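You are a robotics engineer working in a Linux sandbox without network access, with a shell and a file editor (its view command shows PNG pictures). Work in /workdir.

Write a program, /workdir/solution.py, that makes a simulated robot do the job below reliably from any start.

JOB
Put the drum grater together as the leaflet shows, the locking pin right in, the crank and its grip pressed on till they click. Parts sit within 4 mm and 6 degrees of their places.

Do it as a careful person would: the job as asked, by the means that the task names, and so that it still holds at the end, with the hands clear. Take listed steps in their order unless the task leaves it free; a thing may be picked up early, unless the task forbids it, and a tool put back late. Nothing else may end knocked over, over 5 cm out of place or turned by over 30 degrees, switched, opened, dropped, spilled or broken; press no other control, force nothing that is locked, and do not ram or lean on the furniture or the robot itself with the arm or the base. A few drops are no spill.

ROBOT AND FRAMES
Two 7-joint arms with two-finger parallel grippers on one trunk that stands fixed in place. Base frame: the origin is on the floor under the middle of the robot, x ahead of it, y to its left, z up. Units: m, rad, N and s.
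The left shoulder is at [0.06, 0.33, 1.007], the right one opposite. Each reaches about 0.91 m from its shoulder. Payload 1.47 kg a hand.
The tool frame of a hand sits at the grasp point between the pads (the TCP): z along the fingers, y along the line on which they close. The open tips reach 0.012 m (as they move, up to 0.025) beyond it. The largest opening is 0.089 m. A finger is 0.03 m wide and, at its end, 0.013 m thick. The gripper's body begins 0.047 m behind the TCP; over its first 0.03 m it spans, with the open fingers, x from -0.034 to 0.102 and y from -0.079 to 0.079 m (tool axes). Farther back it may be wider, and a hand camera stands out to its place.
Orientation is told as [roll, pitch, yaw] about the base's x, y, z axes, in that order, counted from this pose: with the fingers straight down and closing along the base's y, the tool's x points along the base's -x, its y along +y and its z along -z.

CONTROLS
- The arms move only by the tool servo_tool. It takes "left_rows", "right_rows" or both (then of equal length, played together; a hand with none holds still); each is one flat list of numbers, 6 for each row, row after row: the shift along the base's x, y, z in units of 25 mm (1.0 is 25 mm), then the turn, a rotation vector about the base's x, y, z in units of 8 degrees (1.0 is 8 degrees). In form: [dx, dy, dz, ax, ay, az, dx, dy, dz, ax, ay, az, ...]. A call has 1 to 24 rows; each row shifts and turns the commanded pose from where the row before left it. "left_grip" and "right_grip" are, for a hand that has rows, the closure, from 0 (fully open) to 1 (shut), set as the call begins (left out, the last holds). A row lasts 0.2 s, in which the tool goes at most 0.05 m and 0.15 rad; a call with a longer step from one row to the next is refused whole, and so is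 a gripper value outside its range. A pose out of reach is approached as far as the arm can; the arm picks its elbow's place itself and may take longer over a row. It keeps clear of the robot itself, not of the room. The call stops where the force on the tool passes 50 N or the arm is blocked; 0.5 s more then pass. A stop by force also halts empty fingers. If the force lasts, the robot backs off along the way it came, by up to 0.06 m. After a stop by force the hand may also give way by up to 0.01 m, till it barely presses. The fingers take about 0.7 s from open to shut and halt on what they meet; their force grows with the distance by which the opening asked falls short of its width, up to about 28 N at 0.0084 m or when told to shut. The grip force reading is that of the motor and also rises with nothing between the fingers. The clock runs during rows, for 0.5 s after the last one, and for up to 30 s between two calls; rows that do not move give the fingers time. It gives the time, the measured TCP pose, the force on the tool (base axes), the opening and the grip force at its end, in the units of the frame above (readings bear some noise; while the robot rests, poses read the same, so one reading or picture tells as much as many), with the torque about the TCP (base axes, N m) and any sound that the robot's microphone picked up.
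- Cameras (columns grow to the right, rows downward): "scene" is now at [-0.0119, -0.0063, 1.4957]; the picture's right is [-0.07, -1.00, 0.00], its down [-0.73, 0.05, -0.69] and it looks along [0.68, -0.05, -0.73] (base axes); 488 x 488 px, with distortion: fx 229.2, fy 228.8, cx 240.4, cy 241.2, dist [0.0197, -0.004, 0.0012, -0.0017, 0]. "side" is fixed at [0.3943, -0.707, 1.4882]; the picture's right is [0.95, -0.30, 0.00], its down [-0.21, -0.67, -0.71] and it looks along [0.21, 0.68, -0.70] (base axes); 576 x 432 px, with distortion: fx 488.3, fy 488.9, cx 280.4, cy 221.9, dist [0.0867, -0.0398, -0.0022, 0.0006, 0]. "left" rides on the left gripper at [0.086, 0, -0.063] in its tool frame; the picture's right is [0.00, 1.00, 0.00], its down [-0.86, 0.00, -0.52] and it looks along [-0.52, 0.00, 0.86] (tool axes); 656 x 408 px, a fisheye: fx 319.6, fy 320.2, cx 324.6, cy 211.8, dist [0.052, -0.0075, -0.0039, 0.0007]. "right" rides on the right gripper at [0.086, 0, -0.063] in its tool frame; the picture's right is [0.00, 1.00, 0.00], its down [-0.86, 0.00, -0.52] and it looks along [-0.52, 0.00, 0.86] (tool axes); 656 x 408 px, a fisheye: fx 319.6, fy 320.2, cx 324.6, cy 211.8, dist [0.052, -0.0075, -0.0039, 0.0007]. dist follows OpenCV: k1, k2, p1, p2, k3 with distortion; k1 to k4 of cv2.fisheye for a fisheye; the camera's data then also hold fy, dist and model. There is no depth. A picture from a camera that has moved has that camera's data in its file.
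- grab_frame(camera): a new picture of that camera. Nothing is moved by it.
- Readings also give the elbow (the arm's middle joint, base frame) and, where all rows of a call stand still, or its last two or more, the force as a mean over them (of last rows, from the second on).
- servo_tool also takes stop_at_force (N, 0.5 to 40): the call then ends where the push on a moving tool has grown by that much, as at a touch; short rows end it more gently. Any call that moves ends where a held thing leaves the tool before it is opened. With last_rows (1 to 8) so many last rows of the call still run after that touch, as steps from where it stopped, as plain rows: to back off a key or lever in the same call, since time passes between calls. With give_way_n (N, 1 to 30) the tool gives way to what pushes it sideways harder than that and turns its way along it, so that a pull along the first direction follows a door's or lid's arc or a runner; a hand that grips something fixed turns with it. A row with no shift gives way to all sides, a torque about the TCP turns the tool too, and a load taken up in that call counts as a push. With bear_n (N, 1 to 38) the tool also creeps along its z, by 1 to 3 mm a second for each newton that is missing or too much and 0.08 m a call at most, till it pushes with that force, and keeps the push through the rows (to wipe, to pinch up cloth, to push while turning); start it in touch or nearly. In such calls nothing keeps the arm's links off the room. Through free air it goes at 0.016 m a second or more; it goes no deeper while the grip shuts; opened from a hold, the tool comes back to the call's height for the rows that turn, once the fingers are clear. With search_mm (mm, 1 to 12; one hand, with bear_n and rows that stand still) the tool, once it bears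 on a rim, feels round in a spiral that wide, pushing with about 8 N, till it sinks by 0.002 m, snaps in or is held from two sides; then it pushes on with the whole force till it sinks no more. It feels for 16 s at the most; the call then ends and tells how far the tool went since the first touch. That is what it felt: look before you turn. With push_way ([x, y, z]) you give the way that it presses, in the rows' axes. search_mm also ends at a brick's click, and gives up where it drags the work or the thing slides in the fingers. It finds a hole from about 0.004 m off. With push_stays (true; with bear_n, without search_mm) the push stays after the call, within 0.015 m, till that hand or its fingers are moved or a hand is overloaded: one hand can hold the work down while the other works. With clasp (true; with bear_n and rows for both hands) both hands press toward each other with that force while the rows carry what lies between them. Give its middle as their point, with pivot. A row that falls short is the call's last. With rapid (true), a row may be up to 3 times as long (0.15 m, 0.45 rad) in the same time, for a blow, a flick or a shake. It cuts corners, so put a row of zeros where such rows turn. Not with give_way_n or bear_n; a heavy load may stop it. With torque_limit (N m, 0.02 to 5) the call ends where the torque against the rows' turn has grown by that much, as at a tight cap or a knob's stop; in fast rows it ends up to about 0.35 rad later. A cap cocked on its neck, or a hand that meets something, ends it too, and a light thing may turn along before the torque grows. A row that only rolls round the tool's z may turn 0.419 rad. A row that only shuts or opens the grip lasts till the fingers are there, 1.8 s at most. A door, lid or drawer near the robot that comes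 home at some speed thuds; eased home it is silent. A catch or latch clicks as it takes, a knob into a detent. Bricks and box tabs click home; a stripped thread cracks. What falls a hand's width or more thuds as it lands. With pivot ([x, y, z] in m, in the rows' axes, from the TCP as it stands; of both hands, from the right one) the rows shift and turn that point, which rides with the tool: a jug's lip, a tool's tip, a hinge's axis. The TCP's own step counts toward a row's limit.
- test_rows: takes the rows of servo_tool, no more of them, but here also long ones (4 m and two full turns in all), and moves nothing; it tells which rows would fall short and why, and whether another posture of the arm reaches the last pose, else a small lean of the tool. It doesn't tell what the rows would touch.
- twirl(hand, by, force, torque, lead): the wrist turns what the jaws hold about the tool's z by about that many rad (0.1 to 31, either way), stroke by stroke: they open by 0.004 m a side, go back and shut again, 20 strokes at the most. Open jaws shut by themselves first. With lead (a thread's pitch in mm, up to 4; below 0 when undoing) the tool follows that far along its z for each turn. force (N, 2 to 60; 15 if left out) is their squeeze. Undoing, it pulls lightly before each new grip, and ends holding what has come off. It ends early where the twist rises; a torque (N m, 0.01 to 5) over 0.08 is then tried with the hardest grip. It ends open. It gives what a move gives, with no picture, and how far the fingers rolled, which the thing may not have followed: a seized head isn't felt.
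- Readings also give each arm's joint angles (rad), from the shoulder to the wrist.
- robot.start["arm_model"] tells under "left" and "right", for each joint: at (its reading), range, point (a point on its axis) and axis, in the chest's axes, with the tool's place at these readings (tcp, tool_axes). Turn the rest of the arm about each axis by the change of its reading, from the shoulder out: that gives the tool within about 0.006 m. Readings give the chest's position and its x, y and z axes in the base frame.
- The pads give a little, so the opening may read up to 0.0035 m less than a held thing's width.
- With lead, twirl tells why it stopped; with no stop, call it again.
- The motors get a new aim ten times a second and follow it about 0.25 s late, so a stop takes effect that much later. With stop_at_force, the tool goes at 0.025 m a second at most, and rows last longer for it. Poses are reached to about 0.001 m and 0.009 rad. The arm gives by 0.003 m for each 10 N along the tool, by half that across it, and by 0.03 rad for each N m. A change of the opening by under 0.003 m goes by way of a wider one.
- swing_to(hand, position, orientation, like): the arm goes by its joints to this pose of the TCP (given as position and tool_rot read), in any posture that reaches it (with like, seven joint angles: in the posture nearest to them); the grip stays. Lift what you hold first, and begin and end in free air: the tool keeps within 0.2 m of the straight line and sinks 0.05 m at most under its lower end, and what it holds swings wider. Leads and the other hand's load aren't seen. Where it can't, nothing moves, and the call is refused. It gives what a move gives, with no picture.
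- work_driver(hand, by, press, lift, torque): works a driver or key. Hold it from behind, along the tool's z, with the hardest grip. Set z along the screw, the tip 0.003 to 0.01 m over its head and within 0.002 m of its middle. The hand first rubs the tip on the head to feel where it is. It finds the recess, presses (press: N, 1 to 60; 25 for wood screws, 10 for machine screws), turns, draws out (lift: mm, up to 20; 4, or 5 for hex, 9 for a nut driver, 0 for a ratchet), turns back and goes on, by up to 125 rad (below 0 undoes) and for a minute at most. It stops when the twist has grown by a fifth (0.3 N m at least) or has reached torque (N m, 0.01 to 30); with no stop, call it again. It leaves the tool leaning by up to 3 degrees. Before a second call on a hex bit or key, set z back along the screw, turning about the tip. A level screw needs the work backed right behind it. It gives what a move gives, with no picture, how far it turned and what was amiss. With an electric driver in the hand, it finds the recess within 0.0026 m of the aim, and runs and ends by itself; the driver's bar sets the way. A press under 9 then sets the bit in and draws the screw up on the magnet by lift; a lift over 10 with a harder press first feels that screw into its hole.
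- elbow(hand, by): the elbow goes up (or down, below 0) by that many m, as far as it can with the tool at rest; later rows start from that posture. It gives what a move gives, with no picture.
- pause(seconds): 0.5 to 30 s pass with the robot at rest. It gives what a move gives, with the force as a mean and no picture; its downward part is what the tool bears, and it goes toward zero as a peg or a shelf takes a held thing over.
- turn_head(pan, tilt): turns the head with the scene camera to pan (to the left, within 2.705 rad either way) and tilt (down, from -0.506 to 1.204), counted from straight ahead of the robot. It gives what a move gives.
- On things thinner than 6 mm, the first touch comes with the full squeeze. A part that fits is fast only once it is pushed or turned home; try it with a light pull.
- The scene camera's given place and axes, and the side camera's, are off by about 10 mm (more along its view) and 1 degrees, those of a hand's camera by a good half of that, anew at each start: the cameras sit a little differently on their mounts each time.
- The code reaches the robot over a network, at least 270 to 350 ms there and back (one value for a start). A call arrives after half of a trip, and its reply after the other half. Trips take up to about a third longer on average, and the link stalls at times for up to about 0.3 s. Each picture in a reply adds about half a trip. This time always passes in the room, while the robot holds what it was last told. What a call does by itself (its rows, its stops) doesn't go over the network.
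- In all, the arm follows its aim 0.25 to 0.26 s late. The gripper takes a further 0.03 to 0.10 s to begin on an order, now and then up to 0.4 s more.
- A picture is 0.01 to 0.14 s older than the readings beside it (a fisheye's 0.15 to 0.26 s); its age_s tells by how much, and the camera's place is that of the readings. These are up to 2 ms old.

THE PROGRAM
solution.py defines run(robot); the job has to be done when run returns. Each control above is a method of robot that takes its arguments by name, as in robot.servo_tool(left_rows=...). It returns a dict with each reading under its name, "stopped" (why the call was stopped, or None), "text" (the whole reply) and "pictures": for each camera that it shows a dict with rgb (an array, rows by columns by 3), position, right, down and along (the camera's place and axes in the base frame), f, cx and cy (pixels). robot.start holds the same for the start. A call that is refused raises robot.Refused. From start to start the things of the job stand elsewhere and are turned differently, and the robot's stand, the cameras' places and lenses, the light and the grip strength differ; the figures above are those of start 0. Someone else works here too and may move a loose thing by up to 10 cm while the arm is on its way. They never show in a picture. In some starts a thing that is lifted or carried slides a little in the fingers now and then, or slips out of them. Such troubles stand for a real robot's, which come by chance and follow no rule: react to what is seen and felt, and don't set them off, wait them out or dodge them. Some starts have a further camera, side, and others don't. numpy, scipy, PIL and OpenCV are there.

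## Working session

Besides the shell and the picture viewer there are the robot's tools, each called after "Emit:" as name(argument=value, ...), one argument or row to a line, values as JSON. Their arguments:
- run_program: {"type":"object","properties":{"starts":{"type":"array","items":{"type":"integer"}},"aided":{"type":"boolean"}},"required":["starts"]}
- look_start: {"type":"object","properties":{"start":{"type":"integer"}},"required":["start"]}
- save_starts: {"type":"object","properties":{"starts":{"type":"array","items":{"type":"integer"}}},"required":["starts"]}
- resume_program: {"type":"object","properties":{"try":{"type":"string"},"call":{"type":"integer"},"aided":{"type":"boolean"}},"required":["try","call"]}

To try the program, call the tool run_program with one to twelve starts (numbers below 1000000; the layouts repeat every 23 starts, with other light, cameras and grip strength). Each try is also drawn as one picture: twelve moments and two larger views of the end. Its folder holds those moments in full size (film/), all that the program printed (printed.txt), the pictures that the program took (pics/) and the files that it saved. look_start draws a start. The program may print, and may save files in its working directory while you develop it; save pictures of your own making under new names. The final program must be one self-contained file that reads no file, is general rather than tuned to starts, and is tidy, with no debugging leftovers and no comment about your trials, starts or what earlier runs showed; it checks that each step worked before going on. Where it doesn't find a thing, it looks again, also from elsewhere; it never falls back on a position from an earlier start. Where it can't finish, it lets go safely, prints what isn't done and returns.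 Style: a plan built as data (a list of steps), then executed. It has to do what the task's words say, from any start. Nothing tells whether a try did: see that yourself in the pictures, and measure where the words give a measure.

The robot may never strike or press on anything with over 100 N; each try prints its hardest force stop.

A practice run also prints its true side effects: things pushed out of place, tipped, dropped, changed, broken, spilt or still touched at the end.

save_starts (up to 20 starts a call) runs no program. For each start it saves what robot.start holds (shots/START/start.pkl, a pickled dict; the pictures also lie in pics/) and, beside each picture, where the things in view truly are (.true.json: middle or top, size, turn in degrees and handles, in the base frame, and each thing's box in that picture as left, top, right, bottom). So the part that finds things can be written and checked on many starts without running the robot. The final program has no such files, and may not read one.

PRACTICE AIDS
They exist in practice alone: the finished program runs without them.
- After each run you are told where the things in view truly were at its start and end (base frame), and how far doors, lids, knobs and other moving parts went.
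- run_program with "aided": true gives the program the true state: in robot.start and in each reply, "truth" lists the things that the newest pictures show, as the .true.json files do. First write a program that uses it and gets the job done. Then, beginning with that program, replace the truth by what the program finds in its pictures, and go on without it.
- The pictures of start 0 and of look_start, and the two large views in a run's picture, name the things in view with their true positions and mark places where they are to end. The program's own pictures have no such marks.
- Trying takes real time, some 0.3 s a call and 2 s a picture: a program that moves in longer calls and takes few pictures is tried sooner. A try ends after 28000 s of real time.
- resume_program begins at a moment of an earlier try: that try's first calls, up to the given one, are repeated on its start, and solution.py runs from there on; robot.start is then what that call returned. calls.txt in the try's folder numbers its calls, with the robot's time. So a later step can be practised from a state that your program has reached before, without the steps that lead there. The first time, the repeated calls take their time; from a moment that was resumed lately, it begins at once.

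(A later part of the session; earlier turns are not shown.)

```bash
cd /workdir; ls src dev; wc src/*; cat build.sh; cat src/a_*.py src/b_*.py
```

```text
dev:
L
armblob.py
cal.pkl
cal11.pkl
cam.py
dims.py
dims2.py
dims3.py
e1.py
e2.py
e3.py
e4.py
e5.py
e6.py
e7.py
e8.py
e9.py
ed.py
geo.py
kin.py
layouts.py
mlib.py
models0.py
mont.py
ortho.py
rect.py
survey0.py
sv.py
t1.py
t10.py
t11.py
t12.py
t13.py
t14.py
t15.py
t16.py
t17.py
t18.py
t2.py
t3.py
t4.py
t5.py
t6.py
t7.py
t8.py
t9.py
vis.py
wrap.py
xlib.py
zoom.py

src:
a_geometry.py
b_shapes.py
c_hand.py
d_vision.py
e_parts.py
f_scene.py
g_rig.py
h_planner.py
i_job.py
  135   466  3498 src/a_geometry.py
  131   865  6673 src/b_shapes.py
   96   565  4173 src/c_hand.py
  250  1536 13180 src/d_vision.py
  133   798  6038 src/e_parts.py
  221  1387 11712 src/f_scene.py
   93   432  4298 src/g_rig.py
  264  1611 14206 src/h_planner.py
  408  1988 18584 src/i_job.py
 1731  9648 82362 total
#!/bin/bash
# build.sh [dev [resume-state]] : concatenates src into solution.py
cd /workdir
cat src/[a-z]_*.py > solution.py
if [ "$1" = dev ]; then cat dev/wrap.py >> solution.py; echo "_RESUME = '$2'" >> solution.py; fi
python -c "import ast;ast.parse(open('solution.py').read())" && wc -l solution.py
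"""Puts the drum grater together.

The hand cameras find the parts by matching edge models of them, and are
calibrated on the way. The foot is slid to a spot that both arms reach, and the
parts are then fitted in the leaflet's order, as PLAN lists them.
Poses are 4 x 4 matrices in the base frame; part drawings are in millimetres.
"""
import itertools
from collections import Counter
from dataclasses import dataclass, field, replace
from functools import cache, cached_property

import cv2
import numpy as np
from scipy.spatial import cKDTree
from scipy.spatial.transform import Rotation

MM = 1e-3
TABLE = 0.74
TRAY_FLOOR = 4 * MM
HANDS = ("left", "right")
SIDE = {"left": 1, "right": -1}
UP = np.array([0.0, 0.0, 1.0])


class Setback(Exception):
    """A step did not work out; it may be tried again."""


# ---------------------------------------------------------------- geometry

def frame(position=(0, 0, 0), axes=np.eye(3)):
    pose = np.eye(4)
    pose[:3, :3], pose[:3, 3] = axes, position
    return pose


def at(x, y, z):
    """A shift given in millimetres."""
    return frame(np.array([x, y, z]) * MM)


def turn(vector):
    return frame(axes=cv2.Rodrigues(np.asarray(vector, float))[0])


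def rx(degrees):
    return turn([np.radians(degrees), 0, 0])


def ry(degrees):
    return turn([0, np.radians(degrees), 0])


def rz(degrees):
    return turn([0, 0, np.radians(degrees)])


def inv(pose):
    return np.linalg.inv(pose)


def apply(pose, points):
    return points @ pose[:3, :3].T + pose[:3, 3]


def shifted(pose, by):
    return frame(by) @ pose


def about(point, motion):
    """The motion, done about a point instead of the origin."""
    return frame(point) @ motion @ frame(-np.asarray(point))


def rotvec(pose):
    return Rotation.from_matrix(pose[..., :3, :3]).as_rotvec()


def unit(vectors):
    return vectors / (np.linalg.norm(vectors, axis=-1, keepdims=True) + 1e-12)


def dot(a, b):
    return np.sum(a * b, -1)


def length(vector):
    return float(np.linalg.norm(vector))


def wrap(degrees):
    return (degrees + 180) % 360 - 180


def heading(pose):
    return np.degrees(np.arctan2(pose[1, 0], pose[0, 0]))


def angle(a, b):
    """Degrees between two unit vectors."""
    return np.degrees(np.arccos(np.clip(a @ b, -1, 1)))


def apart(a, b):
    """How far two poses differ: metres, degrees."""
    return length((a - b)[:3, 3]), np.degrees(length(rotvec(inv(a) @ b)))


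def swing(a, b):
    """The shortest rotation vector that takes unit vector a to b."""
    axis = np.cross(a, b)
    if length(axis) < 1e-9:
        axis = np.cross(a, [0.6, 0.8, 0] if abs(a[2]) > 0.9 else UP)
    return unit(axis) * np.radians(angle(a, b))


def tool(position, azimuth, tilt=0):
    """A hand with its camera towards the azimuth, fingers tilted that way."""
    return frame(position) @ rz(azimuth) @ ry(-tilt) @ rx(180)


def line(start, end, step=0.04, spin=0.14, long_way=False):
    """Poses from start to end; the twist may go the long way round."""
    lean = swing(start[:3, 2], end[:3, 2])
    rest = (turn(lean) @ start)[:3, :3].T @ end[:3, :3]
    twist = np.arctan2(rest[1, 0], rest[0, 0])
    if long_way:
        twist -= np.copysign(2 * np.pi, twist)
    way = end[:3, 3] - start[:3, 3]
    count = max(1, int(np.ceil(max(length(way) / step, np.hypot(length(lean), twist) / spin))))
    return [frame(start[:3, 3] + way * s, (turn(lean * s) @ start @ turn(UP * twist * s))[:3, :3])
            for s in np.arange(1, count + 1) / count]


# ------------------------------------------------------------------ shapes

def loft(rings, place=np.eye(4), arc=5):
    """Rings stacked along z: (z, radius) or (z, half x, half y, corner radius)."""
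    stack = []
    for z, *size in rings:
        a, b, r = size * 3 if len(size) == 1 else size
        steps = np.arange(8) / 8 if len(size) == 1 else np.linspace(0, 1, arc + 1)
        ring = []
        for quarter, (sx, sy) in enumerate(((1, 1), (-1, 1), (-1, -1), (1, -1))):
            t = (quarter + steps) * np.pi / 2
            ring.append(np.c_[sx * (a - r) + r * np.cos(t), sy * (b - r) + r * np.sin(t), z + 0 * t])
        stack.append(np.vstack(ring))
    return apply(place, np.array(stack) * MM)


def square(rings, place=np.eye(4)):
    return loft([(z, half, half, 0) for z, half in rings], place, arc=0)


def lathe(rings, z=0):
    """A round body along x."""
    return loft(rings, at(0, 0, z) @ ry(90))


def hidden(eye, points, triangles):
    """Which points lie behind one of the triangles, seen from the eye."""
    corners, rays = (triangles - eye).astype(np.float32), (points - eye).astype(np.float32)
    normals = np.cross(corners[:, 1] - corners[:, 0], corners[:, 2] - corners[:, 0])
    depth = np.sum(normals * corners[:, 0], 1)
    corners, normals, depth = corners[depth < 0], normals[depth < 0], depth[depth < 0]
    behind = (rays - MM * unit(rays)).astype(np.float32) @ normals.T < depth
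    for a, b in ((0, 1), (1, 2), (2, 0)):
        behind &= rays @ np.cross(corners[:, a], corners[:, b]).T <= 0
    return behind.any(1)


class Shape:
    """A part's surface: edge samples for the cameras, a cloud for clearance."""

    def __init__(self, *lofts, step=2.5 * MM, clear=False):
        edges, triangles = [], []
        for here in lofts:
            beside = np.roll(here, -1, 1)
            normal = unit(np.cross(beside[1:] - here[:-1], here[1:] - beside[:-1]))
            edges.append(np.stack([here[1:-1], beside[1:-1], normal[:-1], normal[1:]], 2))
            edges.append(np.stack([here[:-1], here[1:], np.roll(normal, 1, 1), normal], 2))
            triangles.append(np.stack([here[:-1], beside[:-1], beside[1:]], 2))
            triangles.append(np.stack([here[:-1], beside[1:], here[1:]], 2))
        edges = np.vstack([e.reshape(-1, 4, 3) for e in edges])
        size = np.linalg.norm(edges[:, 1] - edges[:, 0], axis=1)
        count = np.where(size > 0.2 * MM, np.ceil(size / step), 0).astype(int)
        i = np.repeat(np.arange(len(edges)), count)
        along = (np.arange(len(i)) - (np.cumsum(count) - count)[i] + 0.5) / count[i]
        self.points = edges[i, 0] + (edges[i, 1] - edges[i, 0]) * along[:, None]
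        self.tangents = unit(edges[i, 1] - edges[i, 0])
        self.faces = edges[i, 2:]
        self.weights = size[i] / count[i] / step
        self.sharp = np.sum(self.faces[:, 0] * self.faces[:, 1], 1) < 0.87
        self.lofts, self.clear = lofts, clear

        triangles = np.vstack([t.reshape(-1, 3, 3) for t in triangles])
        area = np.linalg.norm(np.cross(*(triangles[:, 1:] - triangles[:, :1]).swapaxes(0, 1)), axis=1)
        self.triangles = triangles[area > 0.3 * MM ** 2]
        dice = np.random.default_rng(0)
        spots = np.einsum("nk,nkd->nd", dice.dirichlet([1, 1, 1], 6000),
                          triangles[dice.choice(len(area), 6000, p=area / area.sum())])
        spots = np.vstack([self.points[self.sharp], spots])
        self.cloud = spots[np.unique(np.round(spots / (2 * step)), axis=0, return_index=True)[1]]
        self.box = np.array([self.points.min(0), self.points.max(0)])
        self.middle = self.box.mean(0)
        self.radius = np.linalg.norm(self.points - self.middle, axis=1).max()

    def outline(self, eye):
        """Indices of the edge samples that show from the eye (in the part's frame)."""
        facing = np.einsum("nkd,nd->nk", self.faces, eye - self.points) > 0
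        i = np.flatnonzero((facing[:, 0] != facing[:, 1]) | (self.sharp & (facing[:, 0] | self.clear)))
        if self.clear:
            return i
        return i[~hidden(eye, self.points[i] + 0.3 * MM * unit(self.faces[i].sum(1)), self.triangles)]


def cross_holes(half, z, radius):
    return [loft([(half + 0.05, radius + 0.1), (half + 0.05, radius), (half - 3, radius)],
                 at(0, 0, z) @ rx(side)) for side in (-90, 90)]


SHAPES = {
    "tray": Shape(
        loft([(0, 128.5, 168.5, 17.5), (12, 130, 170, 19), (12, 126.7, 166.7, 15.7), (4, 125.5, 165.5, 14.5),
              (4, 0, 0, 0)]),
        step=5 * MM),
    "leaflet": Shape(
        loft([(0, 0, 0, 0), (0, 1, 210, 0), (325, 1, 210, 0), (325, 0, 0, 0)], ry(35), arc=0),
        step=7 * MM),
    "foot": Shape(
        loft([(0, 100, 65.5, 24), (12, 100, 65.5, 24), (16, 97, 62.5, 21), (16, 0, 0, 0)]),
        square([(16.1, 26.4), (16.1, 26.3), (44, 23), (44, 18), (40.6, 15.6), (16, 15.6)], at(24, 0, 0)),
        loft([(16, 31, 57, 17.5), (22, 31, 57, 17.5), (22, 27.6, 53.5, 14), (16, 27.6, 53.5, 14)], at(-58, 0, 0)),
        step=3.5 * MM),
    "tub": Shape(
        loft([(0, 0, 0, 0), (0, 26.4, 52.6, 13), (50, 28.3, 54.5, 14), (50, 26.2, 52.4, 12), (2, 24.4, 50.6, 11)]),
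        clear=True),
    "column": Shape(
        square([(0, 0), (0, 15), (94, 15), (96, 13.3), (96, 0)]),
        *cross_holes(15, 79.5, 4.6)),
    "housing": Shape(
        square([(0, 0), (0, 20.5), (46, 20.5)]),
        lathe([(38, 24.4), (-41, 24.4), (-44, 26.9), (-44, 29.7), (41.2, 29.7), (44, 26.9), (44, 6.7), (38, 6.7)], 66.5),
        square([(82, 21.8), (120, 21.8), (120, 19.1), (82, 19.1)]),
        *cross_holes(20.5, 15.7, 4.2)),
    "pin": Shape(
        lathe([(-41, 0), (-41, 6), (-39.5, 7.6), (-5.5, 7.6), (-5.5, 4), (36.5, 4), (41, 1), (41, 0)])),
    "drum": Shape(
        lathe([(34, 22), (-67.5, 22), (-67.5, 23.4), (34.5, 23.4), (37.7, 21.5), (37.7, 5.5), (65, 5.5),
               (67.5, 3.2), (67.5, 0)])),
    "crank": Shape(
        lathe([(-18, 6), (-22.8, 7.5), (-22.8, 11.7), (1, 11.7), (1, 0)], 31),
        lathe([(-10.5, 0), (-10.5, 11.7), (1, 11.7), (1, 3.7), (22, 3.7), (23, 2.7), (23, 0)], -31),
        loft([(-31, 5.4, 7, 0), (31, 5.4, 7, 0)], at(-4.8, 0, 0), arc=0)),
    "grip": Shape(
        lathe([(-15, 4.2), (-19, 5.7), (-19, 11.7), (16.5, 11.7), (19, 9.5), (19, 0)])),
    "hopper": Shape(
        loft([(0, 23, 23, 1), (0, 26.7, 26.5, 2), (14, 26.7, 26.5, 2), (34, 46.2, 29.2, 3), (34, 43, 26, 2),
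              (14.3, 18.7, 18.7, 2), (12, 18.7, 18.7, 2)], arc=2)),
    "pusher": Shape(
        loft([(0, 0, 0, 0), (0, 17.2, 17.2, 3.5), (56, 17.2, 17.2, 3.5), (56, 0, 0, 0)], arc=2),
        loft([(56, 11.5), (77.5, 11.5), (82, 9), (82, 0)])),
}
```

```bash
cd /workdir; cat src/c_*.py src/d_*.py
```

```text
# ------------------------------------------------------------ hand and arm

OPEN = 0.089
CAMERA = at(86, 0, -63)
SHOULDER = {hand: np.array([0.06, 0.33 * SIDE[hand], 1.007]) for hand in HANDS}
ARM_SPAN = 0.641
PALM = np.array([[(-34, -79, -80), (34, 79, -47)], [(34, -35, -95), (102, 35, -47)],
                 [(-45, -62, -290), (45, 62, -80)]]) * MM
FOREARM = np.array([[(-55, -55, -55), (250, 55, 55)]]) * MM


def tip_depth(opening):
    """How far the fingertips reach beyond the grasp point."""
    return np.sqrt(0.055 ** 2 - (opening / 2 - 0.009) ** 2) - 0.0314


def finger_boxes(opening):
    """Both fingers as (low corner, high corner) boxes in the tool frame."""
    tip, pad = tip_depth(opening) / MM, opening / 2 / MM
    boxes = np.array([[(-15, pad, tip - 40), (15, pad + 13, tip)],
                      [(-17, pad, tip - 52), (17, pad + 24, tip - 32)],
                      [(-17, pad, tip - 75), (17, pad + 35, tip - 44)]]) * MM
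    return np.concatenate([boxes, np.sort(boxes * [1, -1, 1], axis=1)])


def corners(box):
    return np.array(list(itertools.product(*box.T)))


def wrist(hand, poses):
    """Where the wrist joint lies, and about how the last joint stands (degrees)."""
    camera, fingers = poses[..., :3, 0], poses[..., :3, 2]
    flange = poses[..., :3, 3] - 0.247 * fingers
    outward = flange - SHOULDER[hand]
    outward = unit(outward - dot(outward, fingers)[..., None] * fingers)
    twist = np.degrees(np.arctan2(dot(np.cross(camera, outward), fingers), dot(camera, outward)))
    return flange - 0.076 * outward, twist * SIDE[hand]


def strain(hand, poses):
    """How awkward tool poses are for an arm; infinite where it can't take them."""
    joint, twist = wrist(hand, poses)
    span = np.linalg.norm(joint - SHOULDER[hand], axis=-1)
    tilt = np.degrees(np.arccos(np.clip(-poses[..., 2, 2], -1, 1)))
    across = np.maximum(-SIDE[hand] * poses[..., 1, 3], -SIDE[hand] * joint[..., 1])
    cost = ((np.maximum(span - 0.58, 0) / 0.05) ** 2 + (np.maximum(np.abs(twist) - 150, 0) / 25) ** 2
            + (tilt / 35) ** 2 + (np.maximum(across - 0.08, 0) / 0.1) ** 2 + span)
    possible = ((span < ARM_SPAN) & (span > 0.25) & (tilt < 62) & (joint[..., 0] > 0.22) & (across < 0.2)
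                & ((np.abs(twist) < 168) | (span < 0.6)))
    return np.where(possible, cost, np.inf)


def pulled_in(hand, poses):
    """The poses, drawn towards the shoulder where they are out of reach."""
    poses = np.array(poses)
    for _ in range(4):
        arm = wrist(hand, poses)[0] - SHOULDER[hand]
        excess = np.maximum(np.linalg.norm(arm, axis=-1, keepdims=True) - ARM_SPAN, 0)
        poses[..., :2, 3] -= unit(arm[..., :2]) * excess * 1.1
    return poses


def arm_sweep(hand, poses, opening):
    """The room that hand and forearm take at these poses, as (frames, boxes) pairs."""
    poses = np.array(poses)
    joint = wrist(hand, poses)[0]
    back = unit(SHOULDER[hand] - joint)
    side = unit(np.cross(UP, back))
    forearm = poses.copy()
    forearm[:, :3] = np.stack([back, side, np.cross(back, side), joint], 2)
    return [(poses, np.concatenate([finger_boxes(opening), PALM])), (forearm, FOREARM)]


def part_sweep(shape, poses):
    return [(np.array(poses), shape.box[None])]


def gap(sweep, cloud, most=0.03):
    """The least distance between a sweep and a cloud, up to most; below 0 if they overlap."""
    for frames, boxes in sweep:
        local = (cloud - frames[:, None, :3, 3]) @ frames[:, :3, :3]
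        local = local[np.all((local > boxes[:, 0].min(0) - most) & (local < boxes[:, 1].max(0) + most), 2)]
        for low, high in boxes if len(local) else ():
            outside = np.maximum(low - local, local - high)
            distance = np.linalg.norm(np.maximum(outside, 0), axis=1) + np.minimum(outside.max(1), 0)
            most = min(most, distance.min())
    return most


def lowest(sweep):
    """The height of a sweep's lowest corner."""
    return min((frames[:, None, 2, 3] + np.minimum(frames[:, None, 2, :3] * boxes[:, 0],
                                                   frames[:, None, 2, :3] * boxes[:, 1]).sum(2)).min()
               for frames, boxes in sweep)


# ------------------------------------------------------------------ vision

COLOURS = {"grey": (0.04, -0.08), "wood": (0.28, -0.42), "red": (1.0, -0.12), "teal": (-0.67, -0.09),
           "orange": (0.65, -0.83), "yellow": (0.24, -1.25)}


class View:
    """One picture of a hand camera. mounts holds each camera's correction."""

    def __init__(self, picture, hand, tool_pose, opening, mounts):
        self.hand, self.mounts, self.tool = hand, mounts, tool_pose
        self.focal = np.array([picture["f"], picture["fy"]])
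        self.centre = np.array([picture["cx"], picture["cy"]])
        self.dist = np.array(picture["dist"][:4])
        axes = np.array([picture["right"], picture["down"], picture["along"]]).T
        self.told = frame(picture["position"], Rotation.from_matrix(axes).as_matrix())
        self.opening = opening
        rgb = np.asarray(picture["rgb"], np.float32)
        self.rgb = cv2.GaussianBlur(rgb, (0, 0), 0.7)
        self.tone = cv2.GaussianBlur(np.sqrt(rgb + 20) * 22, (0, 0), 0.7)
        chroma = np.log(self.rgb[..., ::2] + 8) - np.log(self.rgb[..., 1:2] + 8)
        nearest = np.argmin([np.sum((chroma - c) ** 2, 2) for c in COLOURS.values()], 0)
        self.painted = {name: (nearest == k).astype(np.uint8) for k, name in enumerate(COLOURS)}
        self.remask()

    @property
    def camera(self):
        return self.told @ self.mounts[self.hand]

    @property
    def eye(self):
        return self.camera[:3, 3]

    def pixel(self, points):
        ray = apply(inv(self.camera), points)
        off = np.hypot(ray[..., 0], ray[..., 1]) + 1e-12
        theta = np.minimum(np.arctan2(off, ray[..., 2]), 1.5)
        bent = theta * np.polyval(np.r_[self.dist[::-1], 1], theta ** 2)
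        return ray[..., :2] * (bent / off)[..., None] * self.focal + self.centre

    def remask(self):
        """Marks the pixels that show the room, not the fingers or the lens's rim."""
        rows, columns = np.indices(self.rgb.shape[:2])
        free = np.hypot(columns - self.centre[0], rows - self.centre[1]) < 350
        free[:3] = free[-3:] = free[:, :3] = free[:, -3:] = False
        self.free = free.astype(np.uint8)
        for box in finger_boxes(self.opening):
            hull = cv2.convexHull(self.pixel(apply(self.tool, corners(box))).astype(np.int32))
            cv2.fillConvexPoly(self.free, hull, 0)
            cv2.polylines(self.free, [hull], True, 0, 9)

    def shows(self, pixels):
        return sample(self.free, pixels, cv2.INTER_NEAREST) > 0

    def steps(self, pixels, normals, reach):
        """Offsets and heights of the strongest steps in tone along each normal."""
        offsets = np.arange(-reach - 1, reach + 1.01, 0.5)
        scan = pixels[:, None] + offsets[:, None] * normals[:, None]
        beside = normals[:, None, ::-1] * [1.5, -1.5]
        tone = sum(sample(self.tone, scan + side * beside, cv2.INTER_CUBIC) for side in (-1, 0, 1)) / 3
        slope = tone[:, 2:] - tone[:, :-2]
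        grey = slope.mean(2)
        slope = np.sqrt(grey ** 2 + 2 * np.sum((slope - grey[..., None]) ** 2, 2))
        before, here, after = slope[:, :-2], slope[:, 1:-1], slope[:, 2:]
        height = np.where((here > before) & (here >= after), here, 0)
        place = offsets[2:-2] + 0.25 * (before - after) / np.minimum(before - 2 * here + after, -1e-6)
        best = np.argsort(-height, 1)[:, :6]
        height = np.take_along_axis(height, best, 1)
        return np.where(height > 0, np.take_along_axis(place, best, 1), 0), height


def sample(image, pixels, how=cv2.INTER_LINEAR):
    grid = pixels.astype(np.float32)
    if grid.ndim == 2:
        return cv2.remap(image, grid[None], None, how)[0] if len(grid) else np.zeros((0,) + image.shape[2:])
    return cv2.remap(image, grid, None, how)


class Atlas:
    """What several views show of level edges, by place, height and direction."""
    WAYS = 8
    LAYER = TRAY_FLOOR

    def __init__(self, views, low, high, cell):
        self.low, self.cell = np.array(low), cell
        self.size = np.ceil((np.array(high) - low) / cell).astype(int)
        self.views, self.layers, self.sheets = views, {}, []
        for view in views:
            grain = (view.eye[2] - TABLE) / 330
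            across = np.arange(-480, 480) * grain
            ground = np.stack(np.broadcast_arrays(view.eye[0] + across[:, None], view.eye[1] + across, TABLE), 2)
            pixels = view.pixel(ground)
            tone = sample(view.tone, pixels)
            dx, dy = cv2.Sobel(tone, -1, 0, 1) / 8, cv2.Sobel(tone, -1, 1, 0) / 8
            xx, yy, xy = (dx * dx).mean(2), (dy * dy).mean(2), (dx * dy).mean(2)
            power = np.hypot(xx - yy, 2 * xy)
            edge = power / (power + 2.5 ** 2)
            way = np.arctan2(2 * xy, xx - yy)
            slant = np.hypot(across[:, None], across) / (330 * grain)
            trust = (cv2.erode(sample(view.free, pixels), np.ones((5, 5))) / (1 + slant ** 4)).astype(np.float32)
            spread = np.ones((int(2.2 * cell / grain) | 1,) * 2, np.uint8)
            maps = [cv2.dilate(edge * np.maximum(np.cos(way - 2 * np.pi * k / self.WAYS), 0).astype(np.float32) ** 2,
                               spread) for k in range(self.WAYS)]
            clutter = cv2.blur(sum(maps) / self.WAYS, (15, 15))
            maps = [np.maximum(m - clutter, 0) * trust for m in maps] + [trust]
            self.sheets.append((view, grain, [(m * 255).astype(np.uint8) for m in maps]))

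    def flatten(self, view, grain, image, z):
        """A view's top-down image, resampled on the atlas's grid at height z."""
        scale = (view.eye[2] - TABLE) / max(view.eye[2] - z, 0.01) / grain
        start = (self.low - view.eye[:2]) * scale + 480
        warp = np.array([[scale * self.cell, 0, start[1]], [0, scale * self.cell, start[0]]])
        return cv2.warpAffine(image, warp, tuple(self.size[::-1]), flags=cv2.INTER_LINEAR | cv2.WARP_INVERSE_MAP)

    def layer(self, level):
        if level not in self.layers:
            total = np.zeros((self.WAYS + 1, *self.size), np.float32)
            for view, grain, maps in self.sheets:
                for k, image in enumerate(maps):
                    total[k] += self.flatten(view, grain, image, TABLE + level * self.LAYER)
            self.layers[level] = (total[:-1] * 255 / (total[-1] + 100)).astype(np.uint8)
        return self.layers[level]

    def painted(self, colour, z):
        """The share of the views that show this colour, by place at height z."""
        votes = seen = 0
        for view in self.views:
            pixels = view.pixel(np.dstack([self.places(), np.full(self.size, z)]))
            free = sample(view.free, pixels, cv2.INTER_NEAREST)
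            votes, seen = votes + free * sample(view.painted[colour], pixels), seen + free
        return votes / np.maximum(seen, 1)

    def places(self):
        return self.low + np.stack(np.indices(self.size), 2) * self.cell

    def match(self, shape, rest, span, raised, allowed, count):
        """The best (score, pose) pairs for a shape that rests as given, turned by up to span."""
        i = shape.outline(apply(inv(rest), UP * 3))
        tangents = shape.tangents[i] @ rest[:3, :3].T
        weights = shape.weights[i] * (np.abs(tangents[:, 2]) < 0.5)
        points = apply(rest, shape.points[i])
        if shape.clear:
            weights *= np.where(points[:, 2] > points[:, 2].max() / 2, 1, 0.2)
        chosen = np.searchsorted(np.cumsum(weights), (np.arange(71) + 0.5) / 71 * weights.sum())
        points, tangents = points[chosen], tangents[chosen]
        levels = np.round(points[:, 2] / self.LAYER).astype(int)
        pad = int(np.hypot(points[:, 0], points[:, 1]).max() / self.cell) + 2
        stack = {level: np.pad(np.where(raised, self.layer(level + 1), self.layer(level)),
                               ((0, 0), (pad, pad), (pad, pad))) for level in set(levels)}
        best, best_yaw = np.zeros(self.size, np.uint16), np.zeros(self.size)
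        for yaw in np.linspace(0, span, int(np.radians(span) * max(pad, 14) / 1.6) + 1, endpoint=False):
            cells = np.round(apply(rz(yaw), points)[:, :2] / self.cell).astype(int) + pad
            ways = np.degrees(np.arctan2(tangents[:, 1], tangents[:, 0])) + yaw + 90
            ways = np.round(ways / 180 * self.WAYS).astype(int) % self.WAYS
            total = np.zeros(self.size, np.uint16)
            for level, way, (x, y) in zip(levels, ways, cells):
                total += stack[level][way, x:x + self.size[0], y:y + self.size[1]]
            best_yaw[total > best] = yaw
            np.maximum(best, total, out=best)
        score, found = best / (255 * len(points)) * allowed, []
        for _ in range(count):
            x, y = np.unravel_index(score.argmax(), score.shape)
            place = np.r_[self.low + np.array([x, y]) * self.cell, TABLE + TRAY_FLOOR * raised[x, y]]
            found.append((score[x, y], frame(place) @ rz(best_yaw[x, y]) @ rest))
            near = max(5, pad // 2)
            score[max(x - near, 0):x + near, max(y - near, 0):y + near] = 0
        return found


@dataclass
class Guess:
    """A shape's pose being fitted. slack: its freedom (mm, degrees) along axes."""
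    shape: Shape
    pose: np.ndarray
    views: list
    slack: tuple = (20, 20, 0.01, 0.01, 0.01, 20)
    axes: np.ndarray = field(default_factory=lambda: np.eye(3))
    covers: np.ndarray = field(default_factory=lambda: np.zeros((0, 3, 3)))
    pivot: np.ndarray = None
    score: float = 0
    seen: float = 0

    @property
    def evidence(self):
        return (self.score - 0.3) * self.seen

    @property
    def centre(self):
        return apply(self.pose, self.shape.middle if self.pivot is None else self.pivot)

    def visible(self, view):
        i = self.shape.outline(apply(inv(self.pose), view.eye))
        i = i[view.shows(view.pixel(apply(self.pose, self.shape.points[i])))]
        return i[~hidden(view.eye, apply(self.pose, self.shape.points[i]), self.covers)]


def fit(guesses, blurs=(3, 2, 1.3, 0.9), mounts=None):
    """Pulls the shapes' edges onto the pictures' edges, and with mounts the cameras too."""
    units = np.r_[[MM] * 3, [np.radians(1)] * 3]
    count = 6 * len(guesses)
    slack = np.r_[np.ravel([g.slack for g in guesses]), [6, 6, 8, 0.7, 0.7, 0.7] * 2 if mounts else []]
    moved = np.zeros(len(slack))
    if mounts:
        moved[count:] = np.ravel([np.r_[mounts[h][:3, 3], rotvec(mounts[h])] / units for h in HANDS])
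    shown = {}
    for turn_number, blur in enumerate(blurs):
        rows = []
        for n, guess in enumerate(guesses):
            for view in guess.views:
                if turn_number % 3 == 0:
                    shown[n, view] = guess.visible(view)
                i = shown[n, view]
                if len(i) < 5:
                    continue
                points = apply(guess.pose, guess.shape.points[i])
                pixels = view.pixel(points)
                flow = (view.pixel(points + 1e-5 * np.eye(3)[:, None]) - pixels) / 1e-5
                along = np.einsum("dnk,nd->nk", flow, guess.shape.tangents[i] @ guess.pose[:3, :3].T)
                normals = unit(along)[:, ::-1] * [1, -1]
                pull = np.einsum("dnk,nk->nd", flow, normals)
                slopes = np.zeros((len(i), len(slack)))
                slopes[:, 6 * n:6 * n + 6] = np.c_[pull @ guess.axes,
                                                   np.cross(points - guess.centre, pull) @ guess.axes] * units
                if mounts:
                    k, axes = count + 6 * HANDS.index(view.hand), view.camera[:3, :3]
                    slopes[:, k:k + 6] = -np.c_[pull @ axes, np.cross(points - view.eye, pull) @ axes] * units
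                weights = guess.shape.weights[i] * np.minimum(np.linalg.norm(along, axis=1) / 1200, 1)
                rows.append((slopes, *view.steps(pixels, normals, np.ceil(2.5 * blur) + 1), weights,
                             np.full(len(i), n)))
        if not rows:
            return
        slopes, offsets, heights, weights, owner = (np.concatenate(column) for column in zip(*rows))
        clearness = heights ** 2 / (heights ** 2 + 4 ** 2)
        change = np.zeros(len(slack))
        for _ in range(8):
            belief = clearness * np.exp(-0.5 * ((offsets - (slopes @ change)[:, None]) / blur) ** 2)
            share = belief / (belief.sum(1, keepdims=True) + 0.15) * weights[:, None] / 10
            change = np.linalg.solve(slopes.T @ (slopes * share.sum(1)[:, None]) + np.diag(slack ** -2.0),
                                     slopes.T @ (share * offsets).sum(1) - moved / slack ** 2)
        moved += change
        for n, guess in enumerate(guesses):
            step = change[6 * n:6 * n + 6] * units
            guess.pose = shifted(about(guess.centre, turn(guess.axes @ step[3:])) @ guess.pose, guess.axes @ step[:3])
            guess.seen = weights[owner == n].sum()
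            guess.score = (weights * belief.max(1))[owner == n].sum() / (guess.seen + 5)
        for k, hand in enumerate(HANDS if mounts else ()):
            step = change[count + 6 * k:count + 6 * k + 6] * units
            mounts[hand] = mounts[hand] @ frame(step[:3]) @ turn(step[3:])
```

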